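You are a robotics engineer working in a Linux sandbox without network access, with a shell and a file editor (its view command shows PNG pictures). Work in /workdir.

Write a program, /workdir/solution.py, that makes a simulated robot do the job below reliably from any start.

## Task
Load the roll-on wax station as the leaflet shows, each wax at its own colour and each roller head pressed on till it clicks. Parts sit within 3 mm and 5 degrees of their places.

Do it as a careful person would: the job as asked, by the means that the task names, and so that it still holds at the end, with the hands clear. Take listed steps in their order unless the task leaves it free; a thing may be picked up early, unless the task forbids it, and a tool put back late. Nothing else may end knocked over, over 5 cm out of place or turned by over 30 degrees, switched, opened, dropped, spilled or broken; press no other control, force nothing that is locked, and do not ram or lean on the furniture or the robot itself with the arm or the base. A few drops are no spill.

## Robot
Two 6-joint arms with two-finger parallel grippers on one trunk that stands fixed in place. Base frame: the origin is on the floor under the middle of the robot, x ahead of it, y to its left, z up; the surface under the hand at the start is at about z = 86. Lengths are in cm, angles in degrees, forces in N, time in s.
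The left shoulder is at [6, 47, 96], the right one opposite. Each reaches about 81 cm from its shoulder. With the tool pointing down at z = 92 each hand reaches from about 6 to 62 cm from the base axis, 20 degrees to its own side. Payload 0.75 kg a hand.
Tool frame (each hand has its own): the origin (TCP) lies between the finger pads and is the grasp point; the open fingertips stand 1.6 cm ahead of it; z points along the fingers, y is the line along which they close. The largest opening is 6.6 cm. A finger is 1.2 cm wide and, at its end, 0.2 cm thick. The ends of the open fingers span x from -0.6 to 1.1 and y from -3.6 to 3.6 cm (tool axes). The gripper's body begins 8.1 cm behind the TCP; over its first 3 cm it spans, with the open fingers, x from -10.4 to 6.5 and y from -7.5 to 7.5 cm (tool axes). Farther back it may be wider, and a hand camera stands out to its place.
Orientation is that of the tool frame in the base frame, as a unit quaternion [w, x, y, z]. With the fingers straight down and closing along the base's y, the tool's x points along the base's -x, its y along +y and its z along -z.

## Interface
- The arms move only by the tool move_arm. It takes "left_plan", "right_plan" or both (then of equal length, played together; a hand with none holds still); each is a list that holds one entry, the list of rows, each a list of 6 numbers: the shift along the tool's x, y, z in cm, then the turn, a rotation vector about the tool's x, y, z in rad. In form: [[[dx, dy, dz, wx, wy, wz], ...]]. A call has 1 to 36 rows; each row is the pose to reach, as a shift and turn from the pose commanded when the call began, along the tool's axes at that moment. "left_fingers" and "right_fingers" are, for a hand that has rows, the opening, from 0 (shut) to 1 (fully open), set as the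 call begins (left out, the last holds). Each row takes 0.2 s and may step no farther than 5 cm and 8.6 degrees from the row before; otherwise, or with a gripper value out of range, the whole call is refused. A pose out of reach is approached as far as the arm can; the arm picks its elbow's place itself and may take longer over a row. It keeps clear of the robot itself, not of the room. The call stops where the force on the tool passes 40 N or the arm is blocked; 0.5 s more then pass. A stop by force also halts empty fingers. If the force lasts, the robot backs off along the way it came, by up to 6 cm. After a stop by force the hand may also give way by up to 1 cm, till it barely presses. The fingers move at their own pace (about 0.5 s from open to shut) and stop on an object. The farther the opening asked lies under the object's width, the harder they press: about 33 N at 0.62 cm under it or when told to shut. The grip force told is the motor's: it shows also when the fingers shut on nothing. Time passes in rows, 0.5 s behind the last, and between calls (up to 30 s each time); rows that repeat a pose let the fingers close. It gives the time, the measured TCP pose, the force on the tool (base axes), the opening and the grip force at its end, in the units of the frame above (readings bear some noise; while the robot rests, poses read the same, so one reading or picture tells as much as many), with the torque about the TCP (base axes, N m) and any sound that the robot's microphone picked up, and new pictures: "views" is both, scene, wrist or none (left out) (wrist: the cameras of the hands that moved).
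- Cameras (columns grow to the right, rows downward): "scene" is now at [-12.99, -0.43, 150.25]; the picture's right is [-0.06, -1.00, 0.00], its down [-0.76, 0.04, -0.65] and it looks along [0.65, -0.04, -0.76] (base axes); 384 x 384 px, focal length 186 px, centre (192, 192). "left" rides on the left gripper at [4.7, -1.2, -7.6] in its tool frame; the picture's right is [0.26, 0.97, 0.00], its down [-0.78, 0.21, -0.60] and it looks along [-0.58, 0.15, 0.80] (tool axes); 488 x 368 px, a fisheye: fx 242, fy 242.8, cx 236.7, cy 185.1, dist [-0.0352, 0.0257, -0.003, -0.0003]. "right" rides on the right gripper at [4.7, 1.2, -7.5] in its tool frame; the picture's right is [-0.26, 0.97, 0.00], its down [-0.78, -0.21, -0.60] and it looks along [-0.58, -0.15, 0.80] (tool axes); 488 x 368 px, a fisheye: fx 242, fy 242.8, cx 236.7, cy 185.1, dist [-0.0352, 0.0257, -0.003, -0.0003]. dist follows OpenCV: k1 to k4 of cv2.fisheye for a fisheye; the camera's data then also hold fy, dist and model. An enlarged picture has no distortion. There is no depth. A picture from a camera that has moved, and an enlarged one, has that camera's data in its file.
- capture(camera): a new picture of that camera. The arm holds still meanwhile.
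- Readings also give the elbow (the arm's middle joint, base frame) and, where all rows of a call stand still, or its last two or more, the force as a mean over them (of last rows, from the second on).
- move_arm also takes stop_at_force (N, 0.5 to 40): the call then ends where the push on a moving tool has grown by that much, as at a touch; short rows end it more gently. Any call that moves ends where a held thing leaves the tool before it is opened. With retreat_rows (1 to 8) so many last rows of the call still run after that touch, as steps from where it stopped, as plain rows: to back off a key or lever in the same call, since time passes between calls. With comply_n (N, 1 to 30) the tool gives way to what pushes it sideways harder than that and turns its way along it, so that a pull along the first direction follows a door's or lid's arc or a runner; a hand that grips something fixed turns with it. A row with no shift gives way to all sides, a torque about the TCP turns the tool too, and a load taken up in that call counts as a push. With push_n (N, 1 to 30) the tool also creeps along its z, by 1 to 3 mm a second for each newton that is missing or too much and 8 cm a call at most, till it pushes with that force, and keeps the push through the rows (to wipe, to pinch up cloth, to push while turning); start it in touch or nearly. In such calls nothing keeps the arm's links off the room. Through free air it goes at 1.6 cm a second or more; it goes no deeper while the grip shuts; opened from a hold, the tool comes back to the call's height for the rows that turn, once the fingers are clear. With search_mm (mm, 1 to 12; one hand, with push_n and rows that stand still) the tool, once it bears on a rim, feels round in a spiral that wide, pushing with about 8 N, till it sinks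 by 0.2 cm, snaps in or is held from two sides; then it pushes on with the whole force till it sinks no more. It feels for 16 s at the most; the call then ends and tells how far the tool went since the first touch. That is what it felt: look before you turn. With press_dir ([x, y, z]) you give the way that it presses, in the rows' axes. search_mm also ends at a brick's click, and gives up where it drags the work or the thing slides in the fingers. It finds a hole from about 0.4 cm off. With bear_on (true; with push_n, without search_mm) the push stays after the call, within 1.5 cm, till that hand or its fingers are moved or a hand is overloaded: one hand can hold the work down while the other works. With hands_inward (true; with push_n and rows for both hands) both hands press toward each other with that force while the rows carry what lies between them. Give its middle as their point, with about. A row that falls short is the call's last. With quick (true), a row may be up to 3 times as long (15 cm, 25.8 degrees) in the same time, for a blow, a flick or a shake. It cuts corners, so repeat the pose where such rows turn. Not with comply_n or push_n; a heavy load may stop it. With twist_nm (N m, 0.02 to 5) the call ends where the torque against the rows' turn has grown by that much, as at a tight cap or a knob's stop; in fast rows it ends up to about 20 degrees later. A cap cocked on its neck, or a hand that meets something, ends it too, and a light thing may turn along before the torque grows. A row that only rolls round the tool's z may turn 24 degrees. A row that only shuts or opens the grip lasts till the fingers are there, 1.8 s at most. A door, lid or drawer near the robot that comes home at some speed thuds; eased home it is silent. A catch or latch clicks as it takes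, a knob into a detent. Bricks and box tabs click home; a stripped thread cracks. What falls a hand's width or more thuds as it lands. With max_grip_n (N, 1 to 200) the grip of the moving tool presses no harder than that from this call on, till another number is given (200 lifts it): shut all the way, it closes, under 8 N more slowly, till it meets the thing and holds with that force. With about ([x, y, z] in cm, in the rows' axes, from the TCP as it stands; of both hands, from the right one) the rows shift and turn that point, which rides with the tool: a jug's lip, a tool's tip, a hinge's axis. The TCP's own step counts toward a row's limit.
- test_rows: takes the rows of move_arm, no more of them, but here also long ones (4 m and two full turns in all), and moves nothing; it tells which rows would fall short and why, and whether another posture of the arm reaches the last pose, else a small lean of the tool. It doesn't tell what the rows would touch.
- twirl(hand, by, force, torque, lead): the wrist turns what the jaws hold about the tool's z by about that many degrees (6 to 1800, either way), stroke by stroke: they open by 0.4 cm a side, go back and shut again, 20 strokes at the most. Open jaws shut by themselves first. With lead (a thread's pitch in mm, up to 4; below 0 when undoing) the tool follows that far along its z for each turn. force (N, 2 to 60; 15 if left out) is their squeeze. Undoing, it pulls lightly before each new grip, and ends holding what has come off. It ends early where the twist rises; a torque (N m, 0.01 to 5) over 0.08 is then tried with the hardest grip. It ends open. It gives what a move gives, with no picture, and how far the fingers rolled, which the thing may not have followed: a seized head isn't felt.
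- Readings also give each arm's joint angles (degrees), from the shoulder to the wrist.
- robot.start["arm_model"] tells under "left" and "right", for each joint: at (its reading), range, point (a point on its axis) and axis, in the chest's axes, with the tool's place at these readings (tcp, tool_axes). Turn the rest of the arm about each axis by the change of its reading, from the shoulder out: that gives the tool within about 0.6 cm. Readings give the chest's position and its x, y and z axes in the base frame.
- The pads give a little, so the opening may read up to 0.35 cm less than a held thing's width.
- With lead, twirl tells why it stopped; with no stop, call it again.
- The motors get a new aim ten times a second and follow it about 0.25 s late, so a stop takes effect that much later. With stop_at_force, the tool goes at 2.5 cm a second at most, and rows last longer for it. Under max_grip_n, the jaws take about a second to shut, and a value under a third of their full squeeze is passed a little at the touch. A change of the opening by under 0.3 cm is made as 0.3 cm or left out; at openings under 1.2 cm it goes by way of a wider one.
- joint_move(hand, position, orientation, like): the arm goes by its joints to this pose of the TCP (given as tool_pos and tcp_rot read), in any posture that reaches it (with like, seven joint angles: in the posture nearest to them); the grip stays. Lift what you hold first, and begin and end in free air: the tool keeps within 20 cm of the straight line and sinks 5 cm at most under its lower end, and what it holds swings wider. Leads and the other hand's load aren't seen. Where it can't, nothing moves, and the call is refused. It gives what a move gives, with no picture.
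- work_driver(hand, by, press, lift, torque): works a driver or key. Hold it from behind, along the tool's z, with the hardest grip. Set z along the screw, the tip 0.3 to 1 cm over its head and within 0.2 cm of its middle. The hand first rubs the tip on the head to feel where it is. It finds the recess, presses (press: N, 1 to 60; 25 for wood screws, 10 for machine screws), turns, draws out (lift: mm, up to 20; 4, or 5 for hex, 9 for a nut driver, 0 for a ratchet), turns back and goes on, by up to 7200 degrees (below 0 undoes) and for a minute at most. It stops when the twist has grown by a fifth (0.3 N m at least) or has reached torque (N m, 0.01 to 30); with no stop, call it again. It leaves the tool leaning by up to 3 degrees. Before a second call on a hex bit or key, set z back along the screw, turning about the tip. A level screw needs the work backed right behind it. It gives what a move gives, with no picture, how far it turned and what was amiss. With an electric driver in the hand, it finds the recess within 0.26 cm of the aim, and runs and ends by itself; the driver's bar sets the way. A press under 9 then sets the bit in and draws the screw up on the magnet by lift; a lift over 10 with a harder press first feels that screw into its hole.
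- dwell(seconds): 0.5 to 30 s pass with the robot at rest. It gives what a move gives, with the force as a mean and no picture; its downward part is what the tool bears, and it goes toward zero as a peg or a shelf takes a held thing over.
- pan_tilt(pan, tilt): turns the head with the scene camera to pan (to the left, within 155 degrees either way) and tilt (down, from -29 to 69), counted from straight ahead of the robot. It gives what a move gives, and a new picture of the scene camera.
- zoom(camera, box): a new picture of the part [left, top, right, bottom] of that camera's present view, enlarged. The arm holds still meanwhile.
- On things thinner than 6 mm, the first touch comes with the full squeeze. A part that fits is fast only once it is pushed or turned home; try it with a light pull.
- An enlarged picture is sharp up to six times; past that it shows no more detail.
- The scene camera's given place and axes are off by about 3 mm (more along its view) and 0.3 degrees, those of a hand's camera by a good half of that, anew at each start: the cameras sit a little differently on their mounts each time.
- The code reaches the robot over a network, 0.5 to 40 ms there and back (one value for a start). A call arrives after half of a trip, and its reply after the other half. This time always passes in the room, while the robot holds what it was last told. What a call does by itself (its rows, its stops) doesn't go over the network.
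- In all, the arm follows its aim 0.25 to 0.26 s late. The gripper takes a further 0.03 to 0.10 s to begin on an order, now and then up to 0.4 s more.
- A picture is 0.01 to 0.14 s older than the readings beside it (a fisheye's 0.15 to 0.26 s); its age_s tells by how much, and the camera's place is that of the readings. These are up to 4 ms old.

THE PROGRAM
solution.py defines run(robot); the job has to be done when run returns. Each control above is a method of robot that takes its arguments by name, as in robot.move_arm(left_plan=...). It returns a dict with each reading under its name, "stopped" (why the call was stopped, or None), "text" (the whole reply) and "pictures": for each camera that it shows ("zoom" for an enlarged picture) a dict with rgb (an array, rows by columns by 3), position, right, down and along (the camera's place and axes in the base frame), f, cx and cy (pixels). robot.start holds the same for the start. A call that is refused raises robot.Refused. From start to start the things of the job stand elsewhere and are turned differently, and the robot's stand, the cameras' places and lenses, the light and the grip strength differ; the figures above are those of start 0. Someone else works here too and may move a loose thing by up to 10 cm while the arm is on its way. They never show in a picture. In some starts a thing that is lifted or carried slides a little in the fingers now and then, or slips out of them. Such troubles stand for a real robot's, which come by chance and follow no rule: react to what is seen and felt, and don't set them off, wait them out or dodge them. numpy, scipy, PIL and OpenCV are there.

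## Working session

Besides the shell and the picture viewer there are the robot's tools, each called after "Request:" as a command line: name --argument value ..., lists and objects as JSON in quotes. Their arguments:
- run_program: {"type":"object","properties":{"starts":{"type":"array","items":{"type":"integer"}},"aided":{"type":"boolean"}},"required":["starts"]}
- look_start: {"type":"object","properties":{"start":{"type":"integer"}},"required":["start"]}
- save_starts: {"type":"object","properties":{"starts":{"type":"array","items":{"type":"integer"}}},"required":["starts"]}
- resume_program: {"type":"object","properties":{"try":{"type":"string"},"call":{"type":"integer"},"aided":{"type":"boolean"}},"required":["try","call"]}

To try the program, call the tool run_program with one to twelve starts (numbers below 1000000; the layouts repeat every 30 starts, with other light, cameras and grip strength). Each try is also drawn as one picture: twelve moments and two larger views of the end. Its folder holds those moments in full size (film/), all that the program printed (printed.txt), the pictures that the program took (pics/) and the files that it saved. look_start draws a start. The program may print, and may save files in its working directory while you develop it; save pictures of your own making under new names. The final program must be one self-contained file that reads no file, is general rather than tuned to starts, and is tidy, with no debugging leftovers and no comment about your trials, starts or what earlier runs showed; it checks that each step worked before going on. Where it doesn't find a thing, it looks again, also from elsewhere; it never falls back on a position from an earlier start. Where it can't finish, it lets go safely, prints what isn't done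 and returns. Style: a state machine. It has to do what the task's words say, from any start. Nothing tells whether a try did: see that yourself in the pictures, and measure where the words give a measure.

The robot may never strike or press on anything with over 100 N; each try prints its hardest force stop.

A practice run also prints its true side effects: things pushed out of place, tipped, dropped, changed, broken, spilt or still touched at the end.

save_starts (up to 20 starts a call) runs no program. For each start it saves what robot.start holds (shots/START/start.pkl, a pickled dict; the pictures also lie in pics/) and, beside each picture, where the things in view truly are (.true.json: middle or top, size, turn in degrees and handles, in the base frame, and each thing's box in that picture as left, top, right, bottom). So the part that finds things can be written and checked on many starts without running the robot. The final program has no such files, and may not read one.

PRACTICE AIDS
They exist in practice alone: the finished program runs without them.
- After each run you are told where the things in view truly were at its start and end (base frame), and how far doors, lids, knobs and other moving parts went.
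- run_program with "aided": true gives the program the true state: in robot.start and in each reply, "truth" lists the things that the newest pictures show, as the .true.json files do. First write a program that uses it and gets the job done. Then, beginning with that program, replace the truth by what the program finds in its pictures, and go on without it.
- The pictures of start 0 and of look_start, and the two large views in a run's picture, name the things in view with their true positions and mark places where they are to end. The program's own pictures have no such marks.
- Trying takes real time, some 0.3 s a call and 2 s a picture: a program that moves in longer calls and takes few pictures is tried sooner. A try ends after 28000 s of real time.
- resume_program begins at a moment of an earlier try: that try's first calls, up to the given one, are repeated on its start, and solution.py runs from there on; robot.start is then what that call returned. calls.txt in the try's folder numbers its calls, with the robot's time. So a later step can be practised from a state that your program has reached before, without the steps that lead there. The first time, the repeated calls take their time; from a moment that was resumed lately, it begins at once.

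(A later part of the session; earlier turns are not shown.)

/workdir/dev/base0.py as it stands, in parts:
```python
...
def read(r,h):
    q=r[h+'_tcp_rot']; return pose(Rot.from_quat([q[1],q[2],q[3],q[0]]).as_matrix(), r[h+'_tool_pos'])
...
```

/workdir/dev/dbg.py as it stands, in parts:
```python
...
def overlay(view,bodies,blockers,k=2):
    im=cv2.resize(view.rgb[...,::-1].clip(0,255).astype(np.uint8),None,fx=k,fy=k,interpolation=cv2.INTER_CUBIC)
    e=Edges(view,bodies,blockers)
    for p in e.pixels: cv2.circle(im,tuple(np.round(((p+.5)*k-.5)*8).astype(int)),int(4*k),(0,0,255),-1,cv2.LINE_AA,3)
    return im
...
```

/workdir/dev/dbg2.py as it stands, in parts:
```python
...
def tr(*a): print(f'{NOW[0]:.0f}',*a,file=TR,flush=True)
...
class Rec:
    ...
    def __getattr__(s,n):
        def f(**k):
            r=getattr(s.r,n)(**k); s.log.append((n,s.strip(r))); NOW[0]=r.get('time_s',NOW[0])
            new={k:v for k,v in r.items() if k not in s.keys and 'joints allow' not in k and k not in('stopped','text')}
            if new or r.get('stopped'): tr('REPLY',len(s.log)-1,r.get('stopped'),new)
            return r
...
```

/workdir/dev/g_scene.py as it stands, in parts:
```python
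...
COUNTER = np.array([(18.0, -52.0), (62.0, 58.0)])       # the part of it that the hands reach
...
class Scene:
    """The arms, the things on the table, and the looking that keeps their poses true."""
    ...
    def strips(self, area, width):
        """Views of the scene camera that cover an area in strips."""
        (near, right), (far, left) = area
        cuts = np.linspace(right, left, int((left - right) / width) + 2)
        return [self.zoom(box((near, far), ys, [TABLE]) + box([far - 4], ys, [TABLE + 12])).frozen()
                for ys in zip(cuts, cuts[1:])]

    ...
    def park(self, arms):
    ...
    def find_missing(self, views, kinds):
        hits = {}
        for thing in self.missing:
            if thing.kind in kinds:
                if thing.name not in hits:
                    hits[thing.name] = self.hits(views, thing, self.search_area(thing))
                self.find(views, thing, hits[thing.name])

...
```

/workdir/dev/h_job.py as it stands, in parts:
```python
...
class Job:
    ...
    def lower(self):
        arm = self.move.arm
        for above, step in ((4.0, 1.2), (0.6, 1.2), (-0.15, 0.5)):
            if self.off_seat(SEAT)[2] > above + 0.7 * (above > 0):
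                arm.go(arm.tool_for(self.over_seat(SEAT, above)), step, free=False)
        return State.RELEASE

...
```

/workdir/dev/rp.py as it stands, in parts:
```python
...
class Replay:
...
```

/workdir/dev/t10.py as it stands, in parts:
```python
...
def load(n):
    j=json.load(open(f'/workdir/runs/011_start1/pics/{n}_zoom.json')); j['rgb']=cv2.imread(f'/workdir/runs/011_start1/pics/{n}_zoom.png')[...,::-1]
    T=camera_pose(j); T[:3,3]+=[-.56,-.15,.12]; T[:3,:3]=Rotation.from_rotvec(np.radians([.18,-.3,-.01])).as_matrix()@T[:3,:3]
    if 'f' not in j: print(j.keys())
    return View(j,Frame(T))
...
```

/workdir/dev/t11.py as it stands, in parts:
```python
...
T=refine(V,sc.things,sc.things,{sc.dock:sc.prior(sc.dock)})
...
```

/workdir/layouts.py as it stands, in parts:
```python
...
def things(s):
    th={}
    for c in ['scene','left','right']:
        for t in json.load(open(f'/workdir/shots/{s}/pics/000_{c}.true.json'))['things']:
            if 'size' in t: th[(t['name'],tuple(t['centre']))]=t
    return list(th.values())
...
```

```bash
cd /workdir; cat runs/014_start1/trace.txt; ls runs/014_start1; echo; cut -c1-260 runs/014_start3/trace.txt | head -150
```

```text
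1 SEARCH
14 REPLY 6 None {'2.72 times; it has an f, cx and cy of its own': ''}
14 REPLY 7 None {'3.23 times; it has an f, cx and cy of its own': ''}
14 REPLY 8 None {'2.76 times; it has an f, cx and cy of its own': ''}
14   find#0 ('dock', 'tray') missing ['tray']
14 SEARCH
14 REPLY 9 None {'2.72 times; it has an f, cx and cy of its own': ''}
14 REPLY 10 None {'3.23 times; it has an f, cx and cy of its own': ''}
14 REPLY 11 None {'2.76 times; it has an f, cx and cy of its own': ''}
14   find#1 ('dock', 'tray') missing ['tray']
14 FINISH
calls.txt
film
film.png
log.pkl
look000.jpg
look001.jpg
pics
printed.txt
solution.py
trace.txt

1 SEARCH
14 REPLY 6 None {'2.59 times; it has an f, cx and cy of its own': ''}
14 REPLY 7 None {'3.05 times; it has an f, cx and cy of its own': ''}
14 REPLY 8 None {'2.61 times; it has an f, cx and cy of its own': ''}
14   find#0 ('dock', 'tray') missing []
14 REPLY 9 None {'5.33 times; it has an f, cx and cy of its own': ''}
14 REPLY 10 None {'5.41 times; it has an f, cx and cy of its own': ''}
14   find#1 ('refill', 'heater') missing []
14 REPLY 11 None {'4.63 times; it has an f, cx and cy of its own': ''}
50 REPLY 12 None {'left_mean force': [0.86, -0.79, 0.33], 'right_mean force': [-7.18, -7.9, -5.24]}
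50 REPLY 13 None {'taken': ''}
50   down#2 right [-.5 -.8 1.1 1 -1 -1.7] 355/561
55 REPLY 14 None {'left_mean force': [0.66, -0.47, 0.78], 'right_mean force': [6.39, 3.72, 6.66]}
60 REPLY 15 None {'left_mean force': [-8.08, 11.41, -5.66], 'right_mean force': [4.78, 3.18, 4.39]}
60 REPLY 16 None {'taken': ''}
60   down#3 left [.3 -1.4 2.3 -1.3 -1.6 -3.1] 924/1201
60   find#4 ('heater', 'refill', 'head', 'cover') missing []
60 MOVE heater [43.75 9.32 91.25] left final [37.04 22.59 87.43] tilt 30 w 3.7 cost 0.4 call 16 real 107
60 PICK
94 REPLY 18 None {'1.54 times; it has an f, cx and cy of its own': ''}
94 REPLY 19 None {'6.00 times; it has an f, cx and cy of its own': ''}
94   look#5 l mis [.5 -.9 1.4 -1.6 -1.1 -2.6] all 651/862+980/1071 | heater [-.02 .05 .01][.2 .1 -.4] 168/168+183/189 | tool [-.2 .19 -.03][.2 -.3 .4] 48/89+59/59 BELIED cover 37/82+0/0
99 REPLY 22 None {'left_mean force': [-7.35, 6.07, 0.28], 'right_mean force': [1.35, 1.01, 0.87]}
99 ENTER
103 REPLY 23 None {'left_mean force': [12.6, -6.74, -0.92], 'right_mean force': [1.0, 0.48, 0.73]}
103 REPLY 24 None {'1.55 times; it has an f, cx and cy of its own': ''}
103 REPLY 25 None {'6.00 times; it has an f, cx and cy of its own': ''}
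103   look#6 l mis [.8 -.6 1 -2 -.4 -2.7] all 461/696+589/682 | dock [-.02 .03 -.02][0 .1 .1] 76/95+321/336 | tool [-.03 .03 -.11][.6 -.3 -.3] 2/37+1/34 | hold [.25 .03 .34][-.2 -.5 0] 155/166+129/161
106 REPLY 27 None {'1.54 times; it has an f, cx and cy of its own': ''}
106 REPLY 28 None {'6.00 times; it has an f, cx and cy of its own': ''}
106   look#7 l mis [.5 -.7 .9 -1.7 -.3 -2.5] all 386/586+606/688 | dock [.02 0 .01][0 0 -.1] 95/114+310/324 | tool [-.13 -.08 -.02][0 .3 .8] 6/37+18/34 | hold [.01 -0 -.02][0 -.1 -.1] 166/167+136/160 BELIED rose refill 0/36+0/0
109     go [.05 .03 -.25 .1 -.22 .18] F [1.8 1 3] w 3.63
109 LOWER
110     go [.03 .02 -1.16 .11 -.25 .13] F [.6 -.7 4.4] w 3.63
111     go [.03 .02 -1.9 .06 -.1 .45] F [3.5 -.2 8.3] w 3.63
111 RELEASE
113 REPLY 34 None {'left_mean force': [2.54, -1.33, 5.04], 'right_mean force': [0.79, 0.63, 0.37]}
114 REPLY 36 None {'1.54 times; it has an f, cx and cy of its own': ''}
114 REPLY 37 None {'6.00 times; it has an f, cx and cy of its own': ''}
114   look#8 l mis [.5 -.9 1.2 -1.8 -.7 -3] all 779/1168+629/732 | heater [.08 -.05 .02][-.7 -.4 .8] 156/160+141/156 | tool [.02 .02 .03][-.3 -.1 -.6] 54/89+51/96 BELIED rose head 27/68+0/0
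114 REPLY 38 None {'4.92 times; it has an f, cx and cy of its own': ''}
114 REPLY 39 None {'4.99 times; it has an f, cx and cy of its own': ''}
114 REPLY 40 None {'4.31 times; it has an f, cx and cy of its own': ''}
114   check#9 True 
114 MOVE heater [44.3 -.54 91.28] left final [37.94 30.55 87.35] tilt 30 w 3.7 cost 5.4 call 40 real 157
114 PICK
120 REPLY 42 None {'1.55 times; it has an f, cx and cy of its own': ''}
120 REPLY 43 None {'6.00 times; it has an f, cx and cy of its own': ''}
120   look#10 l mis [.5 -.9 1.6 -1.5 -1.1 -2.8] all 556/751+1187/1287 | heater [.04 -.02 -0][-0 -.3 .1] 164/165+169/181 | tool [.06 .06 .11][.1 .1 0] 47/90+46/46
126 REPLY 47 None {'left_mean force': [-0.91, 0.34, -1.27], 'right_mean force': [0.28, 0.16, 0.12]}
126 ENTER
134 REPLY 49 None {'1.55 times; it has an f, cx and cy of its own': ''}
134 REPLY 50 None {'6.00 times; it has an f, cx and cy of its own': ''}
134   look#11 l mis [.8 -1 1.2 -1.7 -.3 -2.6] all 417/553+806/861 | dock [-.02 .02 -.01][.1 0 -0] 134/140+412/417 | tool [.11 -.11 -.15][-.1 .1 .1] 12/43+2/11 | hold [-.05 .02 -.13][-.5 -.1 -.2] 145/165+151/166
139 REPLY 52 None {'1.54 times; it has an f, cx and cy of its own': ''}
139 REPLY 53 None {'6.00 times; it has an f, cx and cy of its own': ''}
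139   look#12 l mis [.8 -.7 1.1 -1.9 -.3 -2.5] all 521/705+774/866 | dock [-.03 .02 -.03][.1 .1 .1] 172/184+374/394 | tool [.1 .03 -.01][.1 -.1 -0] 11/42+0/39 | hold [.01 -0 -.01][.2 .1 -.1] 147/166+143/152 BELIED rose head 23/61+0/0
145     go [.04 -.02 -.38 .12 .1 .23] F [.7 .2 4.4] w 3.63
145 LOWER
146     go [-.01 .05 -1.31 .2 -.01 .22] F [1.2 -.1 3.5] w 3.63
147     go [.04 .04 -1.93 .23 -.03 .18] F [1.2 -.1 6.9] w 3.63
147 RELEASE
148 REPLY 62 None {'left_mean force': [-0.66, -0.06, 3.33], 'right_mean force': [0.16, 0.1, 0.42]}
150 REPLY 64 None {'1.55 times; it has an f, cx and cy of its own': ''}
150 REPLY 65 None {'6.00 times; it has an f, cx and cy of its own': ''}
150   look#13 l mis [.8 -.5 1 -2 -.4 -2.4] all 805/1092+817/922 | heater [.08 -.05 .02][-.5 -.3 .1] 152/160+149/150 | tool [-.01 .06 .08][0 -.1 0] 52/90+51/96 BELIED rose head 19/59+0/0 BELIED cover 12/41+0/0
150 REPLY 66 None {'4.92 times; it has an f, cx and cy of its own': ''}
150 REPLY 67 None {'4.99 times; it has an f, cx and cy of its own': ''}
150 REPLY 68 None {'4.31 times; it has an f, cx and cy of its own': ''}
150   check#14 True 
150 MOVE azulene refill [37.83 -.92 91.98] left to [46.98 19.66 86] tilt 30 w 2.2 cost 3.4 call 68 real 196
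150 PICK
158 REPLY 70 None {'1.56 times; it has an f, cx and cy of its own': ''}
158 REPLY 71 None {'6.00 times; it has an f, cx and cy of its own': ''}
158   look#15 l mis [.5 -.9 1.6 -1.7 -1.3 -2.9] all 771/995+1188/1277 | refill [-.01 .03 .01][-.1 0 .9] 105/112+183/192 | tool [-.02 .04 .03][-.1 -.1 -.3] 47/92+46/46
163 REPLY 74 None {'left_mean force': [7.05, -8.53, 0.26], 'right_mean force': [0.16, 0.12, -0.01]}
163 SET_DOWN
172 REPLY 77 None {'1.21 times; it has an f, cx and cy of its own': ''}
172 REPLY 78 None {'6.00 times; it has an f, cx and cy of its own': ''}
172   look#16 l mis [.5 0 -0 -1.2 .5 -3.7] all 276/481+536/646 | tool [-.05 .13 .15][.2 .9 -.5] 15/61+0/0 | hold [.34 .02 .23][-.8 -1.2 -.4] 112/176+138/156
177 REPLY 81 None {'left_mean force': [1.38, -0.64, 4.31], 'right_mean force': [0.12, 0.14, 0.08]}
179 REPLY 83 None {'1.55 times; it has an f, cx and cy of its own': ''}
179 REPLY 84 None {'6.00 times; it has an f, cx and cy of its own': ''}
179   look#17 l mis [.3 -.1 -.2 -.6 1 -4.5] all 253/424+676/752 | refill [-.05 -.01 .01][-.2 .4 -.2] 124/201+142/182 | tool [-.03 -.08 -.16][-.2 .4 -.2] 48/91+0/0
179 REPLY 85 None {'4.92 times; it has an f, cx and cy of its own': ''}
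179 REPLY 86 None {'4.92 times; it has an f, cx and cy of its own': ''}
179 REPLY 87 None {'4.36 times; it has an f, cx and cy of its own': ''}
179   check#18 True 
179 MOVE heater [44.91 -10.33 91.29] right to [45.22 -.63 86.49] tilt 30 w 3.7 cost 11.6 call 87 real 221
179 PICK
186 REPLY 88 None {'left_mean force': [6.22, -3.51, 6.97], 'right_mean force': [0.17, -0.26, 0.11]}
193 REPLY 90 None {'1.52 times; it has an f, cx and cy of its own': ''}
193 REPLY 91 None {'6.00 times; it has an f, cx and cy of its own': ''}
193   look#19 r mis [-.7 -.7 1.6 1.9 -2.3 -2.5] all 577/949+917/992 | heater [-.07 -.12 -.06][-.2 .2 -.5] 79/128+164/169 | tool [-.08 -.29 .21][.5 -1 -.2] 21/95+95/95
198 REPLY 94 None {'left_mean force': [3.44, -2.12, 2.51], 'right_mean force': [6.76, 4.53, 0.39]}
198 SET_DOWN
201 REPLY 96 None {'1.14 times; it has an f, cx and cy of its own': ''}
201 REPLY 97 None {'6.00 times; it has an f, cx and cy of its own': ''}
201   look#20 r mis [-.5 -.3 1.3 1.5 -1.9 -.4] all 318/444+598/654 | tool [.1 .08 .28][-.2 .5 1.9] 24/49+53/66 | hold [.05 .12 -.13][.4 -.7 -1.6] 123/165+139/144
206 REPLY 100 None {'left_mean force': [2.43, -1.3, 1.2], 'right_mean force': [-5.58, -5.2, -2.32]}
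208 REPLY 102 None {'1.53 times; it has an f, cx and cy of its own': ''}
208 REPLY 103 None {'6.00 times; it has an f, cx and cy of its own': ''}
208   look#21 r mis [-.5 -1.1 2.4 1.6 -2.5 -2] all 439/734+801/868 | heater [-.07 .12 -.08][-.1 .2 -.6] 98/143+194/197 | tool [-0 .11 -.21][.2 -.2 -1.5] 24/95+90/95
208 REPLY 104 None {'4.92 times; it has an f, cx and cy of its own': ''}
208 REPLY 105 None {'4.99 times; it has an f, cx and cy of its own': ''}
208 REPLY 106 None {'4.31 times; it has an f, cx and cy of its own': ''}
208   check#22 True 
208 MOVE heater [44.91 -.56 91.31] left final [38.85 38.54 87.28] tilt 30 w 3.7 cost 3.7 call 106 real 261
208 PICK
216 REPLY 107 None {'left_mean force': [1.79, -0.9, 0.62], 'right_mean force': [6.45, 3.62, 6.87]}
223 REPLY 109 None {'1.55 times; it has an f, cx and cy of its own': ''}
223 REPLY 110 None {'6.00 times; it has an f, cx and cy of its own': ''}
223   look#23 l mis [.2 -2.3 3.6 -1.2 -2.4 -2.3] all 528/729+786/907 | heater [.01 -.02 -.02][-.4 0 .2] 168/169+190/200 | tool [-.14 -.24 -.34][-.7 -.3 .6] 48/89+45/52
229 REPLY 114 None {'left_mean force': [15.29, -15.22, -0.35], 'right_mean force': [3.39, 2.08, 2.21]}
229 ENTER
244 REPLY 117 None {'1.55 times; it has an f, cx and cy of its own': ''}
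244 REPLY 118 None {'6.00 times; it has an f, cx and cy of its own': ''}
244   look#24 l mis [-.6 -1.2 2.1 -.9 -.6 -4.5] all 269/340+531/614 | dock [-.01 .01 -0][0 -.1 -.1] 69/72+248/260 | tool [.31 .31 -.13][.5 -.8 -.5] 4/29+39/64 | hold [-.09 .03 -.3][.4 -.1 -.2] 165/175+65/110
249 REPLY 120 None {'1.55 times; it has an f, cx and cy of its own': ''}
249 REPLY 121 None {'6.00 times; it has an f, cx and cy of its own': ''}
249   look#25 l mis [.4 -.7 1.1 -1.4 -.4 -3.1] all 256/332+539/583 | dock [0 0 0][0 0 0] 52/55+245/269 | tool [-.15 -.23 .02][-.3 .3 .2] 6/29+0/0 | hold [.01 -.01 -.02][.2 -.1 .1] 150/151+77/82
255     go [-.03 -.05 -.34 -.24 .03 -.12] F [.8 -1.7 3] w 3.63
255 LOWER
256     go [-.04 -.06 -1.14 -.21 .17 .02] F [1.1 -.9 3.8] w 3.63
257     go [.04 -.03 -1.88 -.06 0 .02] F [1.6 -1.3 7.4] w 3.63
257 RELEASE
258 REPLY 130 None {'left_mean force': [1.21, -1.23, 5.19], 'right_mean force': [1.04, 0.64, 0.34]}
260 REPLY 132 None {'1.55 times; it has an f, cx and cy of its own': ''}
260 REPLY 133 None {'6.00 times; it has an f, cx and cy of its own': ''}
260   look#26 l mis [.3 -.9 1.3 -1.3 -.7 -3] all 311/421+644/684 | heater [.05 -.01 .07][.6 .2 -.3] 133/141+126/128 | tool [-.03 0 .04][.2 .1 .2] 48/89+61/68
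260 REPLY 134 None {'4.92 times; it has an f, cx and cy of its own': ''}
260 REPLY 135 None {'4.99 times; it has an f, cx and cy of its own': ''}
260 REPLY 136 None {'4.31 times; it has an f, cx and cy of its own': ''}
260   check#27 True 
260 MOVE azulene refill [46.93 19.49 91.58] left final [37.12 22.64 88.95] tilt 21 w 2.2 cost 0.1 call 136 real 325
260 PICK
272 REPLY 139 None {'1.56 times; it has an f, cx and cy of its own': ''}
272 REPLY 140 None {'6.00 times; it has an f, cx and cy of its own': ''}
272   look#28 l mis [.4 -.2 .1 -1.1 .4 -3.5] all 250/387+675/747 | refill [.1 .09 .05][.1 -.4 3.3] 110/151+155/192 | tool [-.07 -.01 -.02][.1 .4 -0] 46/92+0/0
277 REPLY 142 None {'left_mean force': [4.87, -1.92, 7.26], 'right_mean force': [0.62, 0.38, 0.35]}
277 ENTER
282 REPLY 144 None {'1.55 times; it has an f, cx and cy of its own': ''}
282 REPLY 145 None {'6.00 times; it has an f, cx and cy of its own': ''}
282   look#29 l mis [.9 -.7 1.2 -2 -.5 -2.6] all 592/881+796/924 | heater [-0 -.03 -.04][-.1 0 .3] 103/107+175/176 | dock [-.02 .01 -.01][-0 -0 .1] 88/114+218/246 | tool [.1 .09 .07][.1 -.5 -0] 9/54+1/25 | hold [-.09 -.01 -.09][.6 1.2 -.3] 97/169+137/160
285 REPLY 147 None {'1.55 times; it has an f, cx and cy of its own': ''}
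285 REPLY 148 None {'6.00 times; it has an f, cx and cy of its own': ''}
285   look#30 l mis [.9 -.6 1.1 -2.1 -.5 -2.6] all 610/962+763/902 | heater [-.01 -.03 -.04][-.1 .1 .3] 111/118+136/146 | dock [-.01 -0 -.01][-0 0 0] 87/112+228/255 | tool [-.02 0 .02][0 -.1 0] 12/54+0/26 | hold [.01 .01 .02][.1 -.1 -.1] 92/169+142/160 BELIED 
290     go [-.06 .02 -.18 -0 .05 -.01] F [7.7 -4.6 4.7] w 2.13
291     steer [-.02 -.02 -.45 -.01 -0 -.24] F [7.6 -4.1 4.2] w 2.13
291 LOWER
```

View /workdir/runs/014_start3/film.png

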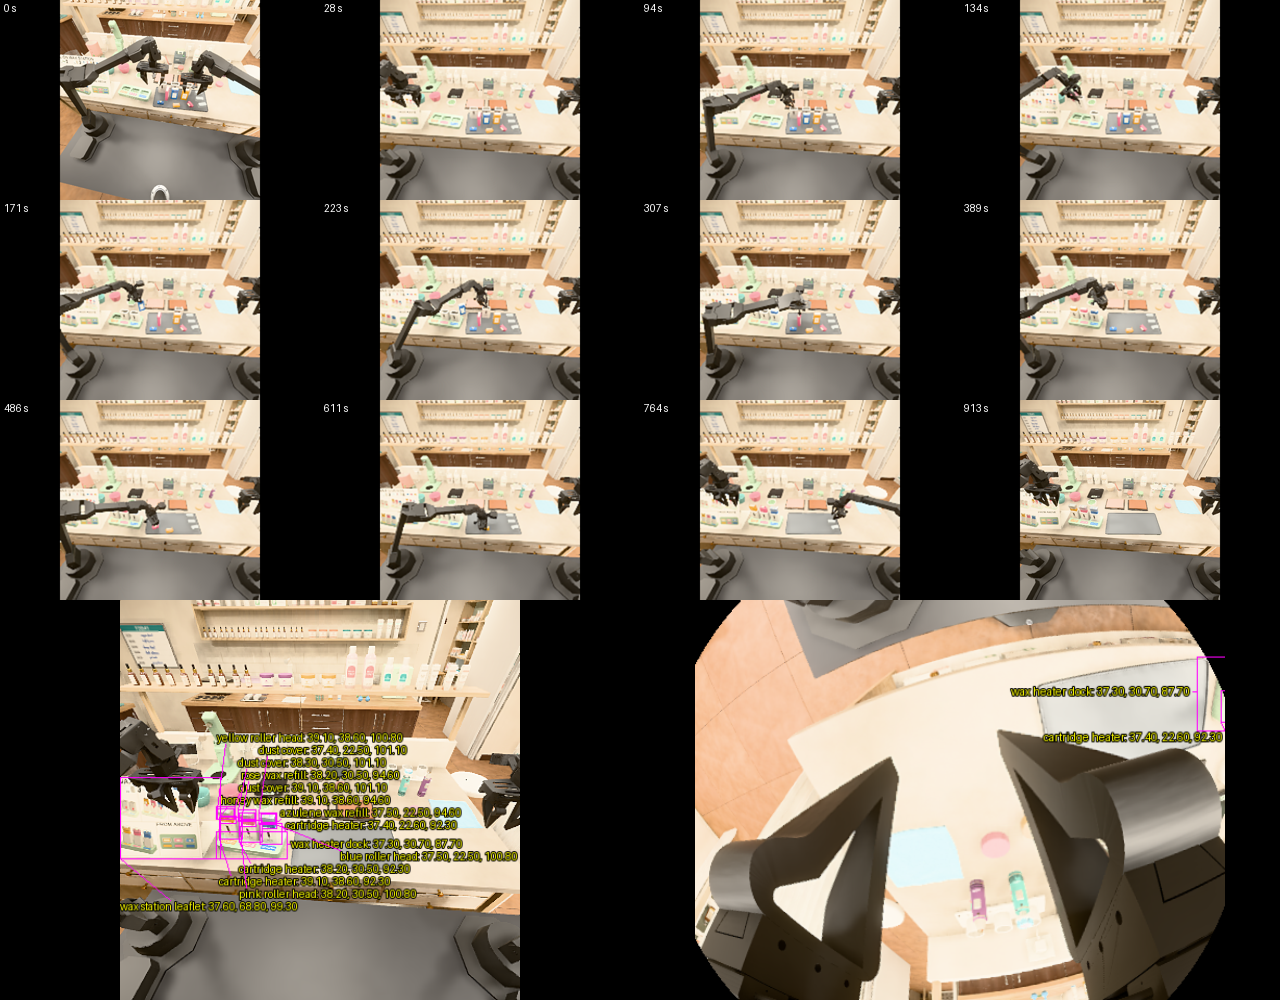

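```bash
cd /workdir; grep -v -E "times; it has|mean force'.*\]\}$|'taken'" runs/014_start3/trace.txt | sed -n '85,400p' | grep -v -E "^[0-9]+ (PICK|ENTER|LOWER|RELEASE|SET_DOWN)" | sed -E 's/ BELIED.*//; s/mis \[[^]]*\] all [0-9/+]* //' | cut -c1-210 | grep -v "check#.*True $" | sed -n '20,135p'; grep -i -c click runs/014_start3/trace.txt; python3 - <<'E'
import pickle
L=pickle.load(open('/workdir/runs/014_start3/log.pkl','rb'))
for i,(n,r) in enumerate(L):
    t=r.get('text','')
    if 'click' in t.lower() or 'sound' in t.lower() or 'thud' in t.lower() or 'heard' in t.lower(): print(i,n,[l for l in t.split('\n') if any(w in l.lower() for w in('click','sound','thud','heard'))])
E
```

```text
415     steer [.06 .02 -.25 -.37 -.05 .11] F [2.8 .2 12.2] w 2.11
415 PRESS
416     steer [.04 .02 -.28 -.37 -.05 .11] F [4 -.3 16.8] w 2.11
416     steer [.01 .05 -.3 -.19 -.04 .2] F [1.5 2.2 15.2] w 2.11
417     steer [.02 .05 -.35 .12 -.24 .06] F [.4 3.7 16.4] w 2.11
418     steer [.05 -.01 -.38 .13 -.25 -.01] F [0 4.2 18.3] w 2.11
418     steer [.06 -.01 -.4 -.2 -.26 -.09] F [3.3 2.2 24.2] w 2.11
419     steer [.07 -0 -.45 -.37 -.24 -0] F [2.1 2.5 22.7] w 2.11
420     steer [.03 -0 -.67 -.12 -.17 -.01] F [2.3 2.8 20.6] w 2.11
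421 REPLY 244 None {'heard': 'snap'}
421     steer [.04 .01 -.82 .07 -.01 .05] F [-.8 5.3 20.6] w 2.11
422     steer [.02 .01 -.83 -.01 .08 .03] F [2.5 2.3 24.8] w 2.11
422     steer [.1 -0 -.86 -.1 -.29 .27] F [7 2.5 31] w 2.11
423     go [.07 .01 -.82 -.11 -.32 .11] F [-9.5 5.3 -2.4] w 2.11
423   look#46 l | dock [-0 -0 0][-.1 0 .1] 67/71+206/243 | refill [-.04 -.02 0][.2 -.2 -.1] 7/7+16/16 | tool [-.02 .01 .03][-0 -.1 -0] 6/59+34/34 | hold [.02 .01 -.01][-.1 -.3 -.2] 67/94+44/75
426   look#47 l | head [.08 .04 .03][.3 .2 -.3] 106/142+72/113 | tool [.02 .01 -.04][.1 0 .2] 53/92+59/80
426   check#48 True ahead:119/181
426 MOVE rose head [33.13 -13.32 87.45] right to [32.65 6.85 86.43] tilt -30 w 5.0 cost 9.8 call 256 real 510
446   look#49 r | head [.01 .01 .02][-0 .1 0] 119/135+36/41 | tool [-.2 .06 .46][.9 -.1 .8] 16/95+0/0
460   look#50 r | tool [-.04 -.28 -.04][1 .8 -.1] 22/72+0/0 | hold [.09 .2 -.13][.4 0 .2] 83/101+0/0
468   look#51 r | head [.02 .09 .01][-0 0 -1] 134/144+0/0 | tool [-.02 -.01 .16][.5 -.2 .4] 22/95+0/0
468   check#52 True ahead:121/201
468 MOVE rose head [32.58 6.83 87.85] left final [38.11 30.71 99.21] tilt 20 w 2.2 cost 1.6 call 276 real 552
486   look#53 l | head [-.06 -.43 .02][.3 .1 -1] 127/146+58/66 | tool [-.04 -.09 -.08][.6 -.1 1.2] 50/92+0/0
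498   look#54 l | dock [-0 .01 -.01][.1 0 .1] 159/166+109/116 | refill [-.06 .03 .02][-.2 -.3 -0] 50/67+58/62 | tool [.16 .1 -.01][.2 -.2 -.1] 11/62+0/26 | hold [.01 .03 -.05][0 -0 -0] 90/108+68/78
501   look#55 l | dock [-.01 .01 -0][0 0 -0] 133/139+191/201 | refill [-.06 .02 .01][-.1 -.3 0] 17/22+35/44 | tool [-.01 .01 .03][-0 -.1 -.1] 13/61+0/27 | hold [.01 0 -.01][-.1 -.1 0] 79/108+65/76
507     go [.06 -.01 -.13 -.21 -.27 -.05] F [-.4 2.1 8.3] w 2.11
508     steer [.1 -.02 -.23 -.29 -.35 -.02] F [4.3 .9 12] w 2.11
508 PRESS
509     steer [.1 -.02 -.25 -.44 -.16 .11] F [3.7 1 13.2] w 2.11
509     steer [.1 .01 -.35 -.29 -.29 .3] F [2.9 1.6 13.2] w 2.11
510     steer [.11 .01 -.38 -.13 -.3 .3] F [7.6 1.2 17] w 2.11
511     steer [.1 .01 -.4 -.03 -.24 .21] F [4.6 .3 17.1] w 2.11
512     steer [.08 -.01 -.38 -.03 -.23 .21] F [4.8 .5 19] w 2.11
512     steer [.06 0 -.47 .03 -.4 -.17] F [7.2 .6 22.9] w 2.11
513 REPLY 304 None {'heard': 'snap'}
513     steer [-.08 .01 -.7 .05 -.08 -.22] F [6.4 .4 19.6] w 2.11
514     steer [-.08 -.01 -.81 -.02 0 -.23] F [2.6 1.1 21.6] w 2.11
514     steer [-.03 -.02 -.84 -.01 -.14 -.11] F [3.7 1.9 24.4] w 2.11
515     steer [.05 -.04 -.86 -.19 -.28 0] F [4.7 2.3 28.8] w 2.11
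516     go [.03 -.04 -.83 -.26 -.17 .15] F [-8.5 3.8 -3.3] w 2.11
516   look#56 l | dock [0 .01 -.01][0 -0 0] 115/120+246/257 | refill [-.07 .01 0][-.1 -.5 .1] 2/7+14/15 | tool [-.02 0 .04][0 0 .1] 11/61+7/26 | hold [.04 0 -.04][-.1 -0 -.3] 72/109+51/76
520   look#57 l | head [.04 .04 .08][.2 .1 -.2] 114/144+81/110 | tool [-.05 -.04 -.03][-.1 .1 .1] 54/91+58/96
520   check#58 True ahead:127/208
520 MOVE honey head [30.85 -3.41 87.49] right to [31.96 -1.86 87.52] tilt 21 w 5.0 cost 14.8 call 317 real 637
546   look#59 r | head [.03 0 -.01][0 0 0] 134/138+54/59 | tool [-.22 -.16 .32][.5 .7 -.1] 11/95+0/0
554   look#60 r | tool [-.07 -.09 -.02][-.4 .1 -.4] 14/65+0/0 | hold [-.02 .19 .05][-.5 .6 .2] 82/109+0/0
562   look#61 r | head [.31 -0 .18][-0 -1.2 -0] 128/132+27/32 | tool [-.22 .18 .18][.4 .2 .3] 11/95+0/0
562   check#62 True rhead:81/135 ahead:128/205
562 MOVE honey head [32.54 -.38 87.52] left to [32.67 -.64 86.42] tilt -30 w 5.0 cost 9.6 call 335 real 672
579   look#63 l | head [.01 -.01 .02][.1 -.1 -.2] 116/144+113/131 | tool [.06 .03 .05][.5 .1 1.8] 47/83+88/96
592   look#64 l | tool [.03 -.02 .03][.1 0 -0] 16/58+0/0 | hold [0 0 -0][.2 0 .1] 86/132+0/0
599   look#65 l | head [.04 .46 -0][-0 -0 -.5] 136/143+0/0 | tool [.03 .01 .04][-.1 .4 -0] 50/89+0/0
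599   check#66 True hheat:17/29 hheat:44/64 ahead:138/205
599 MOVE honey head [32.29 -.65 87.81] left final [38.89 38.66 99.23] tilt 20 w 2.2 cost 1.7 call 354 real 703
608   look#67 l | head [-.11 -.04 0][-0 -0 -.5] 143/165+146/176 | tool [-.14 -.01 .16][-.4 .2 -.5] 50/91+6/6
628   look#68 l | refill [-.01 .01 .06][-.1 -.1 -.2] 40/44+45/63 | dock [.05 -.07 0][0 -.1 -.2] 80/98+64/65 | tool [-.16 -.11 -.03][-.3 .4 -.1] 19/64+0/65 | hold [-.04 .02 .08][-.5 -.3 .1] 95/129+66/73
630   look#69 l | refill [-.01 .02 .04][-.1 -.2 -.5] 24/25+41/46 | dock [-0 .01 0][0 -.1 -0] 78/81+119/122 | tool [0 .01 -.02][.1 -.1 -.1] 16/64+0/56 | hold [-0 .01 .03][-.2 -.5 .1] 96/129+59/68
633     go [.08 -.05 -.2 -.06 -.31 -.03] F [5 -2.2 13.4] w 2.11
633 PRESS
634     steer [.09 -.03 -.22 0 -.38 -.11] F [2.5 -1.7 15.9] w 2.11
635     steer [.05 -.02 -.28 .11 -.32 -.02] F [1.3 -1.2 14.2] w 2.11
635     steer [.04 -.03 -.34 -.08 -.48 .05] F [5.2 -3.2 19.1] w 2.11
636     steer [.03 -.03 -.34 -.07 -.32 .07] F [2.9 -2.4 19.8] w 2.11
637     steer [.01 -.02 -.37 -.14 -.21 -.08] F [1.1 -2 21.6] w 2.11
638     steer [.02 -.01 -.41 -.14 -.21 -.07] F [1.7 -1.8 23.6] w 2.11
638 REPLY 378 None {'heard': 'snap'}
638     steer [0 -.03 -.67 -.03 .01 .05] F [3.5 -2.8 22.2] w 2.11
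639     steer [0 .02 -.77 .13 -0 .05] F [4.7 -3 26.2] w 2.11
640     steer [.07 .02 -.83 .11 -.15 -.04] F [6.6 -4.7 29.6] w 2.11
640     steer [.07 .02 -.84 .11 -.15 -.04] F [4.1 -5.3 31.6] w 2.11
641     steer [.1 .01 -.86 .02 -.37 -.16] F [6.9 -4.9 35.7] w 2.11
642     go [.11 -.02 -.79 .03 -.04 -.19] F [-8.1 4.8 -1.7] w 2.11
642   look#70 l | refill [.01 .06 0][-.4 0 -0] 20/22+15/18 | dock [-0 .01 0][-0 -.1 -.2] 64/85+154/159 | tool [-.03 .02 -.3][.7 .6 -.3] 15/67+9/58 | hold [-.02 0 .06][.1 -1.7 .3] 87/130+26/68
643     steer [-.02 .04 -.53 .59 .01 -.3] F [-3.3 .7 5] w 2.11
644     steer [.04 -.03 -.57 -.17 -.05 -.13] F [-2.8 -.6 10.8] w 2.11
645     steer [.05 -.06 -.57 -.34 -.2 -.15] F [3.4 -3.3 14.7] w 2.11
645     steer [.04 -.06 -.57 -.43 -.27 -.16] F [3.2 -1.6 15.1] w 2.11
646     steer [.03 -.08 -.58 -.28 -.46 -.02] F [1.8 -1.7 18.8] w 2.11
647     steer [0 -.07 -.58 -.19 -.38 -.01] F [-6.6 2.8 15.5] w 2.11
648     steer [.01 -.07 -.59 -.03 -.43 .31] F [-3.7 .6 18.8] w 2.11
648     steer [.01 -.06 -.59 -.03 -.43 .32] F [-6 1.6 20.4] w 2.11
649     steer [.02 -.05 -.6 -.11 -.48 .06] F [-4.3 .4 23] w 2.11
650     steer [.03 -.01 -.61 -.01 -.23 -.07] F [-11.8 3.2 22.3] w 2.11
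650     steer [.04 .01 -.61 .07 -.31 -.08] F [-4.1 -.6 30.4] w 2.11
651     steer [.04 .03 -.62 .07 -.15 -.14] F [-9.9 1.4 29.1] w 2.11
652     steer [.05 .03 -.62 .07 -.15 -.14] F [-5.4 -.6 34.9] w 2.11
653     go [-.12 .01 -.48 -.07 .17 .05] F [-5.9 2.4 -3.3] w 2.11
653   look#71 l | refill [-.01 .03 .03][-.2 -.1 -.2] 7/8+17/24 | dock [.02 -0 0][0 -0 .2] 74/89+149/158 | tool [-.01 -.01 .05][-.1 -.4 .3] 18/68+18/68 | hold [0 -0 -0][.1 -0 -0] 77/131+32/74
654     steer [.19 0 -.54 .33 .02 -.2] F [5.1 -2.1 6] w 2.13
655     steer [.12 -.02 -.55 .05 -.54 -.09] F [8.3 -4.3 8.6] w 2.11
655     steer [.09 -.03 -.57 -.35 -.45 .08] F [6.5 -3.1 9.3] w 2.11
656     steer [.07 -.07 -.58 -.36 -.45 .17] F [6.8 -2.4 12.2] w 2.11
657     steer [.07 -.06 -.58 -.28 -.54 .16] F [2.9 -1.1 9.3] w 2.11
658     steer [.05 -.08 -.59 -.19 -.46 .08] F [2.6 -1.6 11.9] w 2.11
658     steer [-.01 -.07 -.61 -.1 -.21 .03] F [.4 -1.4 13.3] w 2.11
659     steer [-.01 -.07 -.62 -.02 -.3 .03] F [-1.7 -1.3 16] w 2.11
660     steer [-.03 -.07 -.62 .07 -.2 -.21] F [.2 -1.7 19.2] w 2.11
660     steer [-.02 -.06 -.63 -0 -.12 -.21] F [-1 -2.2 21.9] w 2.11
661     steer [0 -.05 -.64 0 -.1 -.37] F [-.3 -2.1 26.3] w 2.11
662     steer [.03 -.04 -.65 -.01 -.27 -.38] F [-6.4 -1 24.3] w 2.11
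662     steer [.04 -.04 -.66 -.17 -.27 -.22] F [-1.9 -2.1 31.1] w 2.11
663     steer [.11 -.01 -.7 -.11 -.53 -.08] F [-2.4 -1.1 32.6] w 2.11
664     steer [.08 -0 -.71 -.11 -.39 .18] F [-4.1 -.5 32.4] w 2.11
665     steer [.06 .01 -.72 -.11 -.39 .19] F [-3.5 -2 34.6] w 2.11
665     go [-.01 -0 -.64 .02 .2 -.18] F [-7.6 2.8 -5] w 2.11
665   look#72 l | refill [-.02 .03 0][-.2 -.1 -.1] 5/7+16/16 | dock [-0 -0 0][0 0 0] 78/96+150/158 | tool [-.05 .12 .28][.3 .2 -.4] 15/65+10/82 | hold [-.01 -0 -0][.1 1 -.2] 89/130+34/75
669   look#73 l | head [-.01 -.1 -.04][.6 1 .3] 120/165+72/122 | tool [-.11 -.1 .06][-.7 .2 .3] 53/92+73/92
669   check#74 True hhead:78/116 rhead:87/135 ahead:128/207
669 MOVE cover [45.83 -20.2 87.64] right to [32.68 -.64 86.39] tilt 20 w 2.8 cost 4.9 call 427 real 840
687   look#75 r | cover [.04 -.06 -.01][-.2 -.1 1.1] 126/136+117/138 | tool [.04 -.17 -.06][.6 -.8 -.2] 15/95+96/96
690   look#76 r | cover [-.06 .05 .01][-.1 0 0] 118/133+110/119 | tool [-.01 -.04 .02][.2 -.2 -.3] 15/95+95/96
699   look#77 r | tool [-.14 .41 -.09][-0 .3 .4] 46/93+53/53 | hold [-0 .04 -.02][.4 -2.6 -1.2] 65/81+71/71
706   look#78 r | cover [-.03 -0 .01][-0 -0 -.1] 118/136+75/76 | tool [.04 -.06 .05][.3 .4 .9] 16/95+82/82
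706   check#79 True hhead:91/142 rhead:87/135 ahead:123/199
706 MOVE cover [32.81 -.53 87.71] left final [37.26 22.57 99.74] tilt 20 w 2.8 cost 0.1 call 448 real 882
0
244 move_arm ['heard: snap']
304 move_arm ['heard: snap']
378 move_arm ['heard: snap']
```

View /workdir/runs/014_start1/look000.jpg

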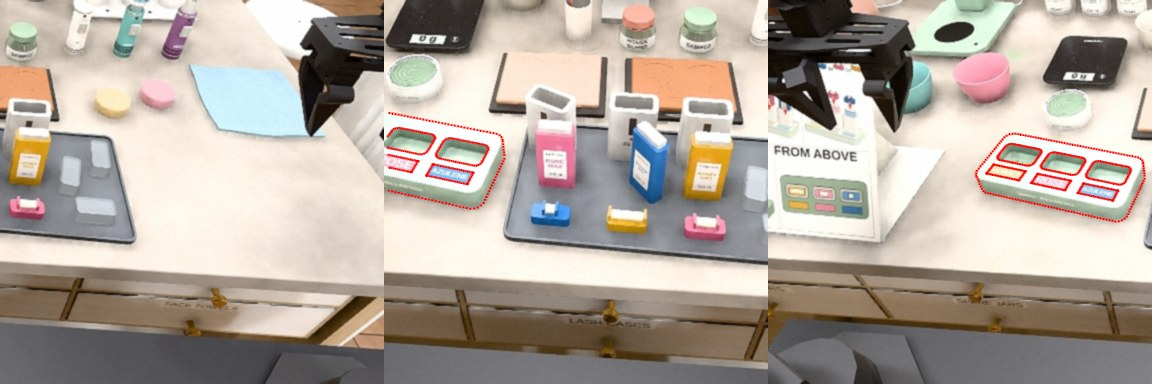

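```bash
cd /workdir/dev; python3 - <<'E'
s=open('dbg2.py').read()
s=s.replace("""            new={k:v for k,v in r.items() if k not in s.keys and 'joints allow' not in k and k not in('stopped','text')}
""","""            new={k:v for k,v in r.items() if k not in s.keys and not any(w in k for w in('joints allow','times; it','mean force','taken','stopped','text'))}
""")
open('dbg2.py','w').write(s)
E
cat t11.py; cat > t13.py <<'E'
import sys
exec(open('/workdir/dev/rp.py').read())
r=Replay(sys.argv[1]); sc=Scene(r); r.scene=sc
sc.park(sc.arms)
views=sc.strips(COUNTER,40)
_r=refine
def refine(views,bodies,*a):
    t=_r(views,bodies,*a); print(bodies[0].name,bodies[0].middle,np.degrees(np.arctan2(bodies[0].T[1,0],bodies[0].T[0,0])).round(),t[bodies[0]].astype(int).tolist()); return t
sc.find_missing(views,('dock','tray'))
print(sc.tray.located)
E
OMP_NUM_THREADS=1 python3 t13.py 014_start1; OMP_NUM_THREADS=1 python3 t13.py 014_start3
```

```text
exec(open('rp.py').read())
r=Replay(sys.argv[1]); sc=Scene(r); r.scene=sc; V=[]
of=Scene.find_missing
def fm(self,views,kinds):
    V[:]=views; t0=time.time(); of(self,views,kinds); print(kinds,f'{time.time()-t0:.0f}s',[t.name for t in self.missing if t.kind in kinds])
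Scene.find_missing=fm
try: sc.search()
except Done: print('log ended')
d,out=errors(sc,r.n); print(d,' '.join(f'{n.replace(" ","")[:9]}:{e:.2f}/{a:.0f}' for n,e,a in out))
mont([cv2.resize(overlay(v,sc.things,sc.things,1),(int(v.size[0]*384/v.size[1]),384)) for v in V],f'/workdir/v/s{r.n}.png',3,1)
T=refine(V,sc.things,sc.things,{sc.dock:sc.prior(sc.dock)})
for t in sc.things: print(t.name[:12],' '.join(f'{f:.0f}/{d:.0f}' for f,d in T[t] if d),end=' | ')
dock [42.08 28.25 87.66] -101.0 [[0, 0], [289, 310], [496, 526]]
dock [44.1 27.87 87.64] 79.0 [[0, 0], [133, 350], [228, 519]]
dock [42.72 20.01 87.66] 81.0 [[0, 0], [154, 493], [152, 371]]
dock [34.75 -11.44 87.69] -88.0 [[84, 325], [101, 423], [0, 0]]
dock [35.51 14.65 87.71] 100.0 [[0, 0], [118, 524], [80, 288]]
dock [38.79 -4.93 87.7] 92.0 [[42, 185], [123, 530], [0, 0]]
tray [39.14 -7.8 86.5] 88.0 [[28, 74], [74, 111], [7, 9]]
tray [70.29 50.52 86.46] 111.0 [[0, 0], [11, 33], [30, 122]]
tray [70.46 44.38 86.44] 104.0 [[0, 0], [12, 41], [40, 156]]
tray [49.92 .79 86.44] 174.0 [[0, 12], [33, 156], [6, 7]]
tray [65.85 80.26 86.44] 26.0 [[0, 0], [0, 0], [12, 43]]
tray [26.97 10.46 86.42] 90.0 [[3, 31], [42, 103], [26, 57]]
False
dock [36.78 30.46 87.62] -97.0 [[0, 0], [218, 239], [510, 530]]
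dock [38.78 30.22 87.61] 83.0 [[0, 0], [104, 270], [263, 530]]
dock [29.88 14.97 87.68] 90.0 [[0, 0], [130, 508], [94, 319]]
dock [41.41 -8.94 87.68] 176.0 [[58, 182], [149, 530], [0, 0]]
dock [33.91 -15.78 87.72] -137.0 [[75, 429], [74, 364], [0, 0]]
dock [48.47 -.28 87.71] -139.0 [[14, 27], [109, 530], [0, 0]]
tray [38.24 -5.86 86.42] 93.0 [[34, 69], [84, 116], [28, 30]]
tray [70.57 43.65 86.46] 107.0 [[0, 0], [19, 43], [43, 156]]
tray [36.08 -5.61 86.42] 101.0 [[23, 69], [26, 117], [6, 31]]
tray [69.43 50.34 86.4] 110.0 [[0, 0], [8, 35], [30, 122]]
tray [48.41 -10.76 86.46] 9.0 [[17, 79], [24, 130], [0, 0]]
tray [48.55 -9 86.47] 178.0 [[34, 75], [36, 156], [0, 0]]
True
```

```bash
cd /workdir/dev; cat > t13.py <<'E'
import sys
exec(open('/workdir/dev/rp.py').read())
r=Replay(sys.argv[1]); sc=Scene(r); r.scene=sc
sc.park(sc.arms)
views=sc.strips(COUNTER,40)
_r=refine; first=[]
def refine(views,bodies,*a):
    t=_r(views,bodies,*a)
    if bodies[0].kind=='tray' and not first:
        first.append(1); cv2.imwrite('/workdir/v/a.png',np.hstack([overlay(v,bodies,[],2)[200:650] for v in views[:2]]))
    return t
sc.find_missing(views,('dock','tray'))
E
OMP_NUM_THREADS=1 python3 t13.py 014_start1
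```

```text
(no output)
```

View /workdir/v/a.png

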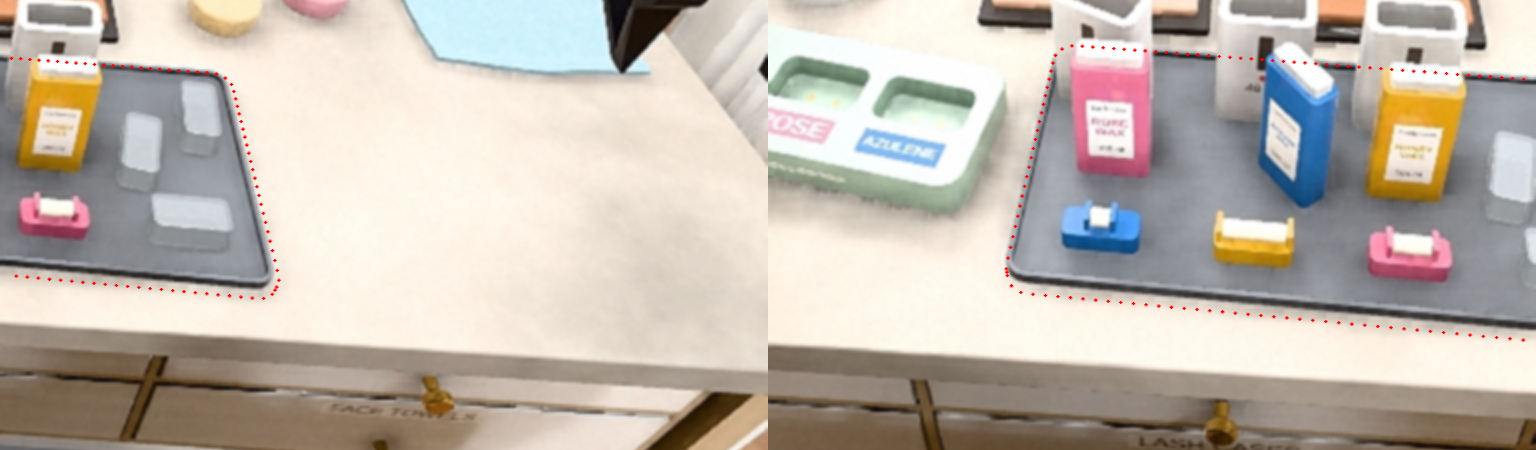

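```bash
cd /workdir; cat layouts.py; python3 - <<'E'
from layouts import things
import collections
S=collections.defaultdict(set)
for n in range(20):
    for t in things(n):
        if 'size' in t and any(k in t['name'] for k in ('tray','dock','cartridge','refill','head','dust')): S[t['name']].add(tuple(t['size']))
for k,v in S.items(): print(k,v)
for n in range(20):
    T=things(n); tr=[t for t in T if 'parts tray' in t['name']][0]; d=[t for t in T if 'dock' in t['name']][0]
    print(n,tr['centre'],tr['yaw'],d['centre'],d['yaw'])
E
```

```text
import json,pickle,numpy as np,cv2
def things(s):
    th={}
    for c in ['scene','left','right']:
        for t in json.load(open(f'/workdir/shots/{s}/pics/000_{c}.true.json'))['things']:
            if 'size' in t: th[(t['name'],tuple(t['centre']))]=t
    return list(th.values())
if __name__=='__main__':
    from tools import mont
    ims=[]
    for s in range(20):
        S=3.6
        im=np.full((200,500,3),255,np.uint8)
        def P(x,y): return (int((80-y)*S*16),int((70-x)*S*16))
        n=0
        for t in things(s):
            c=t['centre'];t.setdefault('yaw',0);t.setdefault('tilt',0);a=np.radians(t['yaw']);sz=list(t['size'])
            if t['tilt']>45: sz[1]=sz[2]
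            u=np.array([np.cos(a),np.sin(a)]);v=np.array([-u[1],u[0]])
            pts=np.array([P(*(np.array(c[:2])+i*u*sz[0]/2+j*v*sz[1]/2)) for i,j in [(1,1),(1,-1),(-1,-1),(-1,1)]],np.int32)
            nm=t['name']
            col=(0,160,220) if 'honey' in nm or 'yellow' in nm else (180,80,240) if 'rose' in nm or 'pink' in nm else (220,100,0) if 'azul' in nm or 'blue' in nm else (0,160,0) if 'dock' in nm else (0,0,0) if 'heater' in nm else (160,160,160)
            if 'refill' in nm: cv2.fillPoly(im,[pts],col,cv2.LINE_AA,4)
            else: cv2.polylines(im,[pts],True,col,2 if t['tilt']>45 else 1,cv2.LINE_AA,4)
            if 'dock' in nm: cv2.line(im,P(*c[:2]),P(*(np.array(c[:2])-v*8)),col,1,cv2.LINE_AA,4)
            if t['tilt']>5 and 'head' not in nm: print(s,nm,t['tilt'])
            if any(w in nm for w in ['refill','cartridge','head','cover']): n+=1
            if 'dock' in nm or 'tray' in nm or 'leaflet' in nm: print(s,nm[:12],c,t['yaw'],end=' | ')
        print(n)
        cv2.line(im,P(20,0),P(70,0),(200,200,200),1,cv2.LINE_AA,4)
        cv2.putText(im,str(s),(5,195),0,0.6,(0,0,0),1)
        cv2.rectangle(im,(0,0),(499,199),(0,0,0),1)
        ims.append(im)
    mont(ims,'v/a.png',3,1.0)
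wax heater dock {(25.6, 10.8, 3.4)}
cartridge heater {(6.5, 3.7, 9.8)}
honey wax refill {(5.0, 2.2, 11.2)}
dust cover {(5.6, 2.8, 2.6)}
rose wax refill {(5.0, 2.2, 11.2)}
azulene wax refill {(5.0, 2.2, 11.2)}
yellow roller head {(5.0, 2.2, 2.8)}
pink roller head {(5.0, 2.2, 2.8)}
blue roller head {(5.0, 2.2, 2.8)}
waxing parts tray {(41.0, 20.5, 0.9)}
0 [42.4, -21.5, 86.4] -90.0 [42.2, 14.7, 87.7] -88.0
1 [39.7, -7.6, 86.4] -92.0 [42.1, 28.5, 87.7] -101.0
2 [43.7, -12.0, 86.4] -87.0 [46.5, 26.3, 87.7] -85.0
3 [38.7, -5.7, 86.4] -87.0 [37.3, 30.7, 87.7] -96.0
4 [32.8, -13.5, 86.4] -91.0 [32.0, 24.7, 87.7] 89.0
5 [32.4, -19.7, 86.4] -91.0 [32.9, 20.7, 87.7] -108.0
6 [39.0, -5.4, 86.4] -93.0 [41.8, 34.5, 87.7] -75.0
7 [45.0, -17.0, 86.4] -91.0 [45.8, 19.5, 87.7] -80.0
8 [32.9, -3.8, 86.4] -93.0 [33.8, 35.2, 87.7] 108.0
9 [34.4, -14.5, 86.4] -89.0 [35.8, 24.7, 87.7] -99.0
10 [43.9, -5.5, 86.4] -86.0 [45.9, 31.9, 87.7] -92.0
11 [33.6, -16.0, 86.4] -91.0 [36.0, 21.4, 87.7] 69.0
12 [38.3, -5.6, 86.4] -92.0 [37.2, 31.4, 87.7] 111.0
13 [38.3, -7.4, 86.4] -87.0 [43.5, 28.2, 87.7] -93.0
14 [32.6, -2.7, 86.4] -91.0 [35.1, 35.1, 87.7] 108.0
15 [34.0, -13.1, 86.4] -94.0 [38.5, 26.4, 87.7] -92.0
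16 [34.6, -2.9, 86.4] -92.0 [33.2, 35.1, 87.7] -89.0
17 [35.4, -19.1, 86.4] -89.0 [39.1, 17.0, 87.7] 83.0
18 [39.0, -11.4, 86.4] -91.0 [42.7, 29.9, 87.7] -95.0
19 [32.6, -1.6, 86.4] -91.0 [32.6, 37.2, 87.7] 91.0
```

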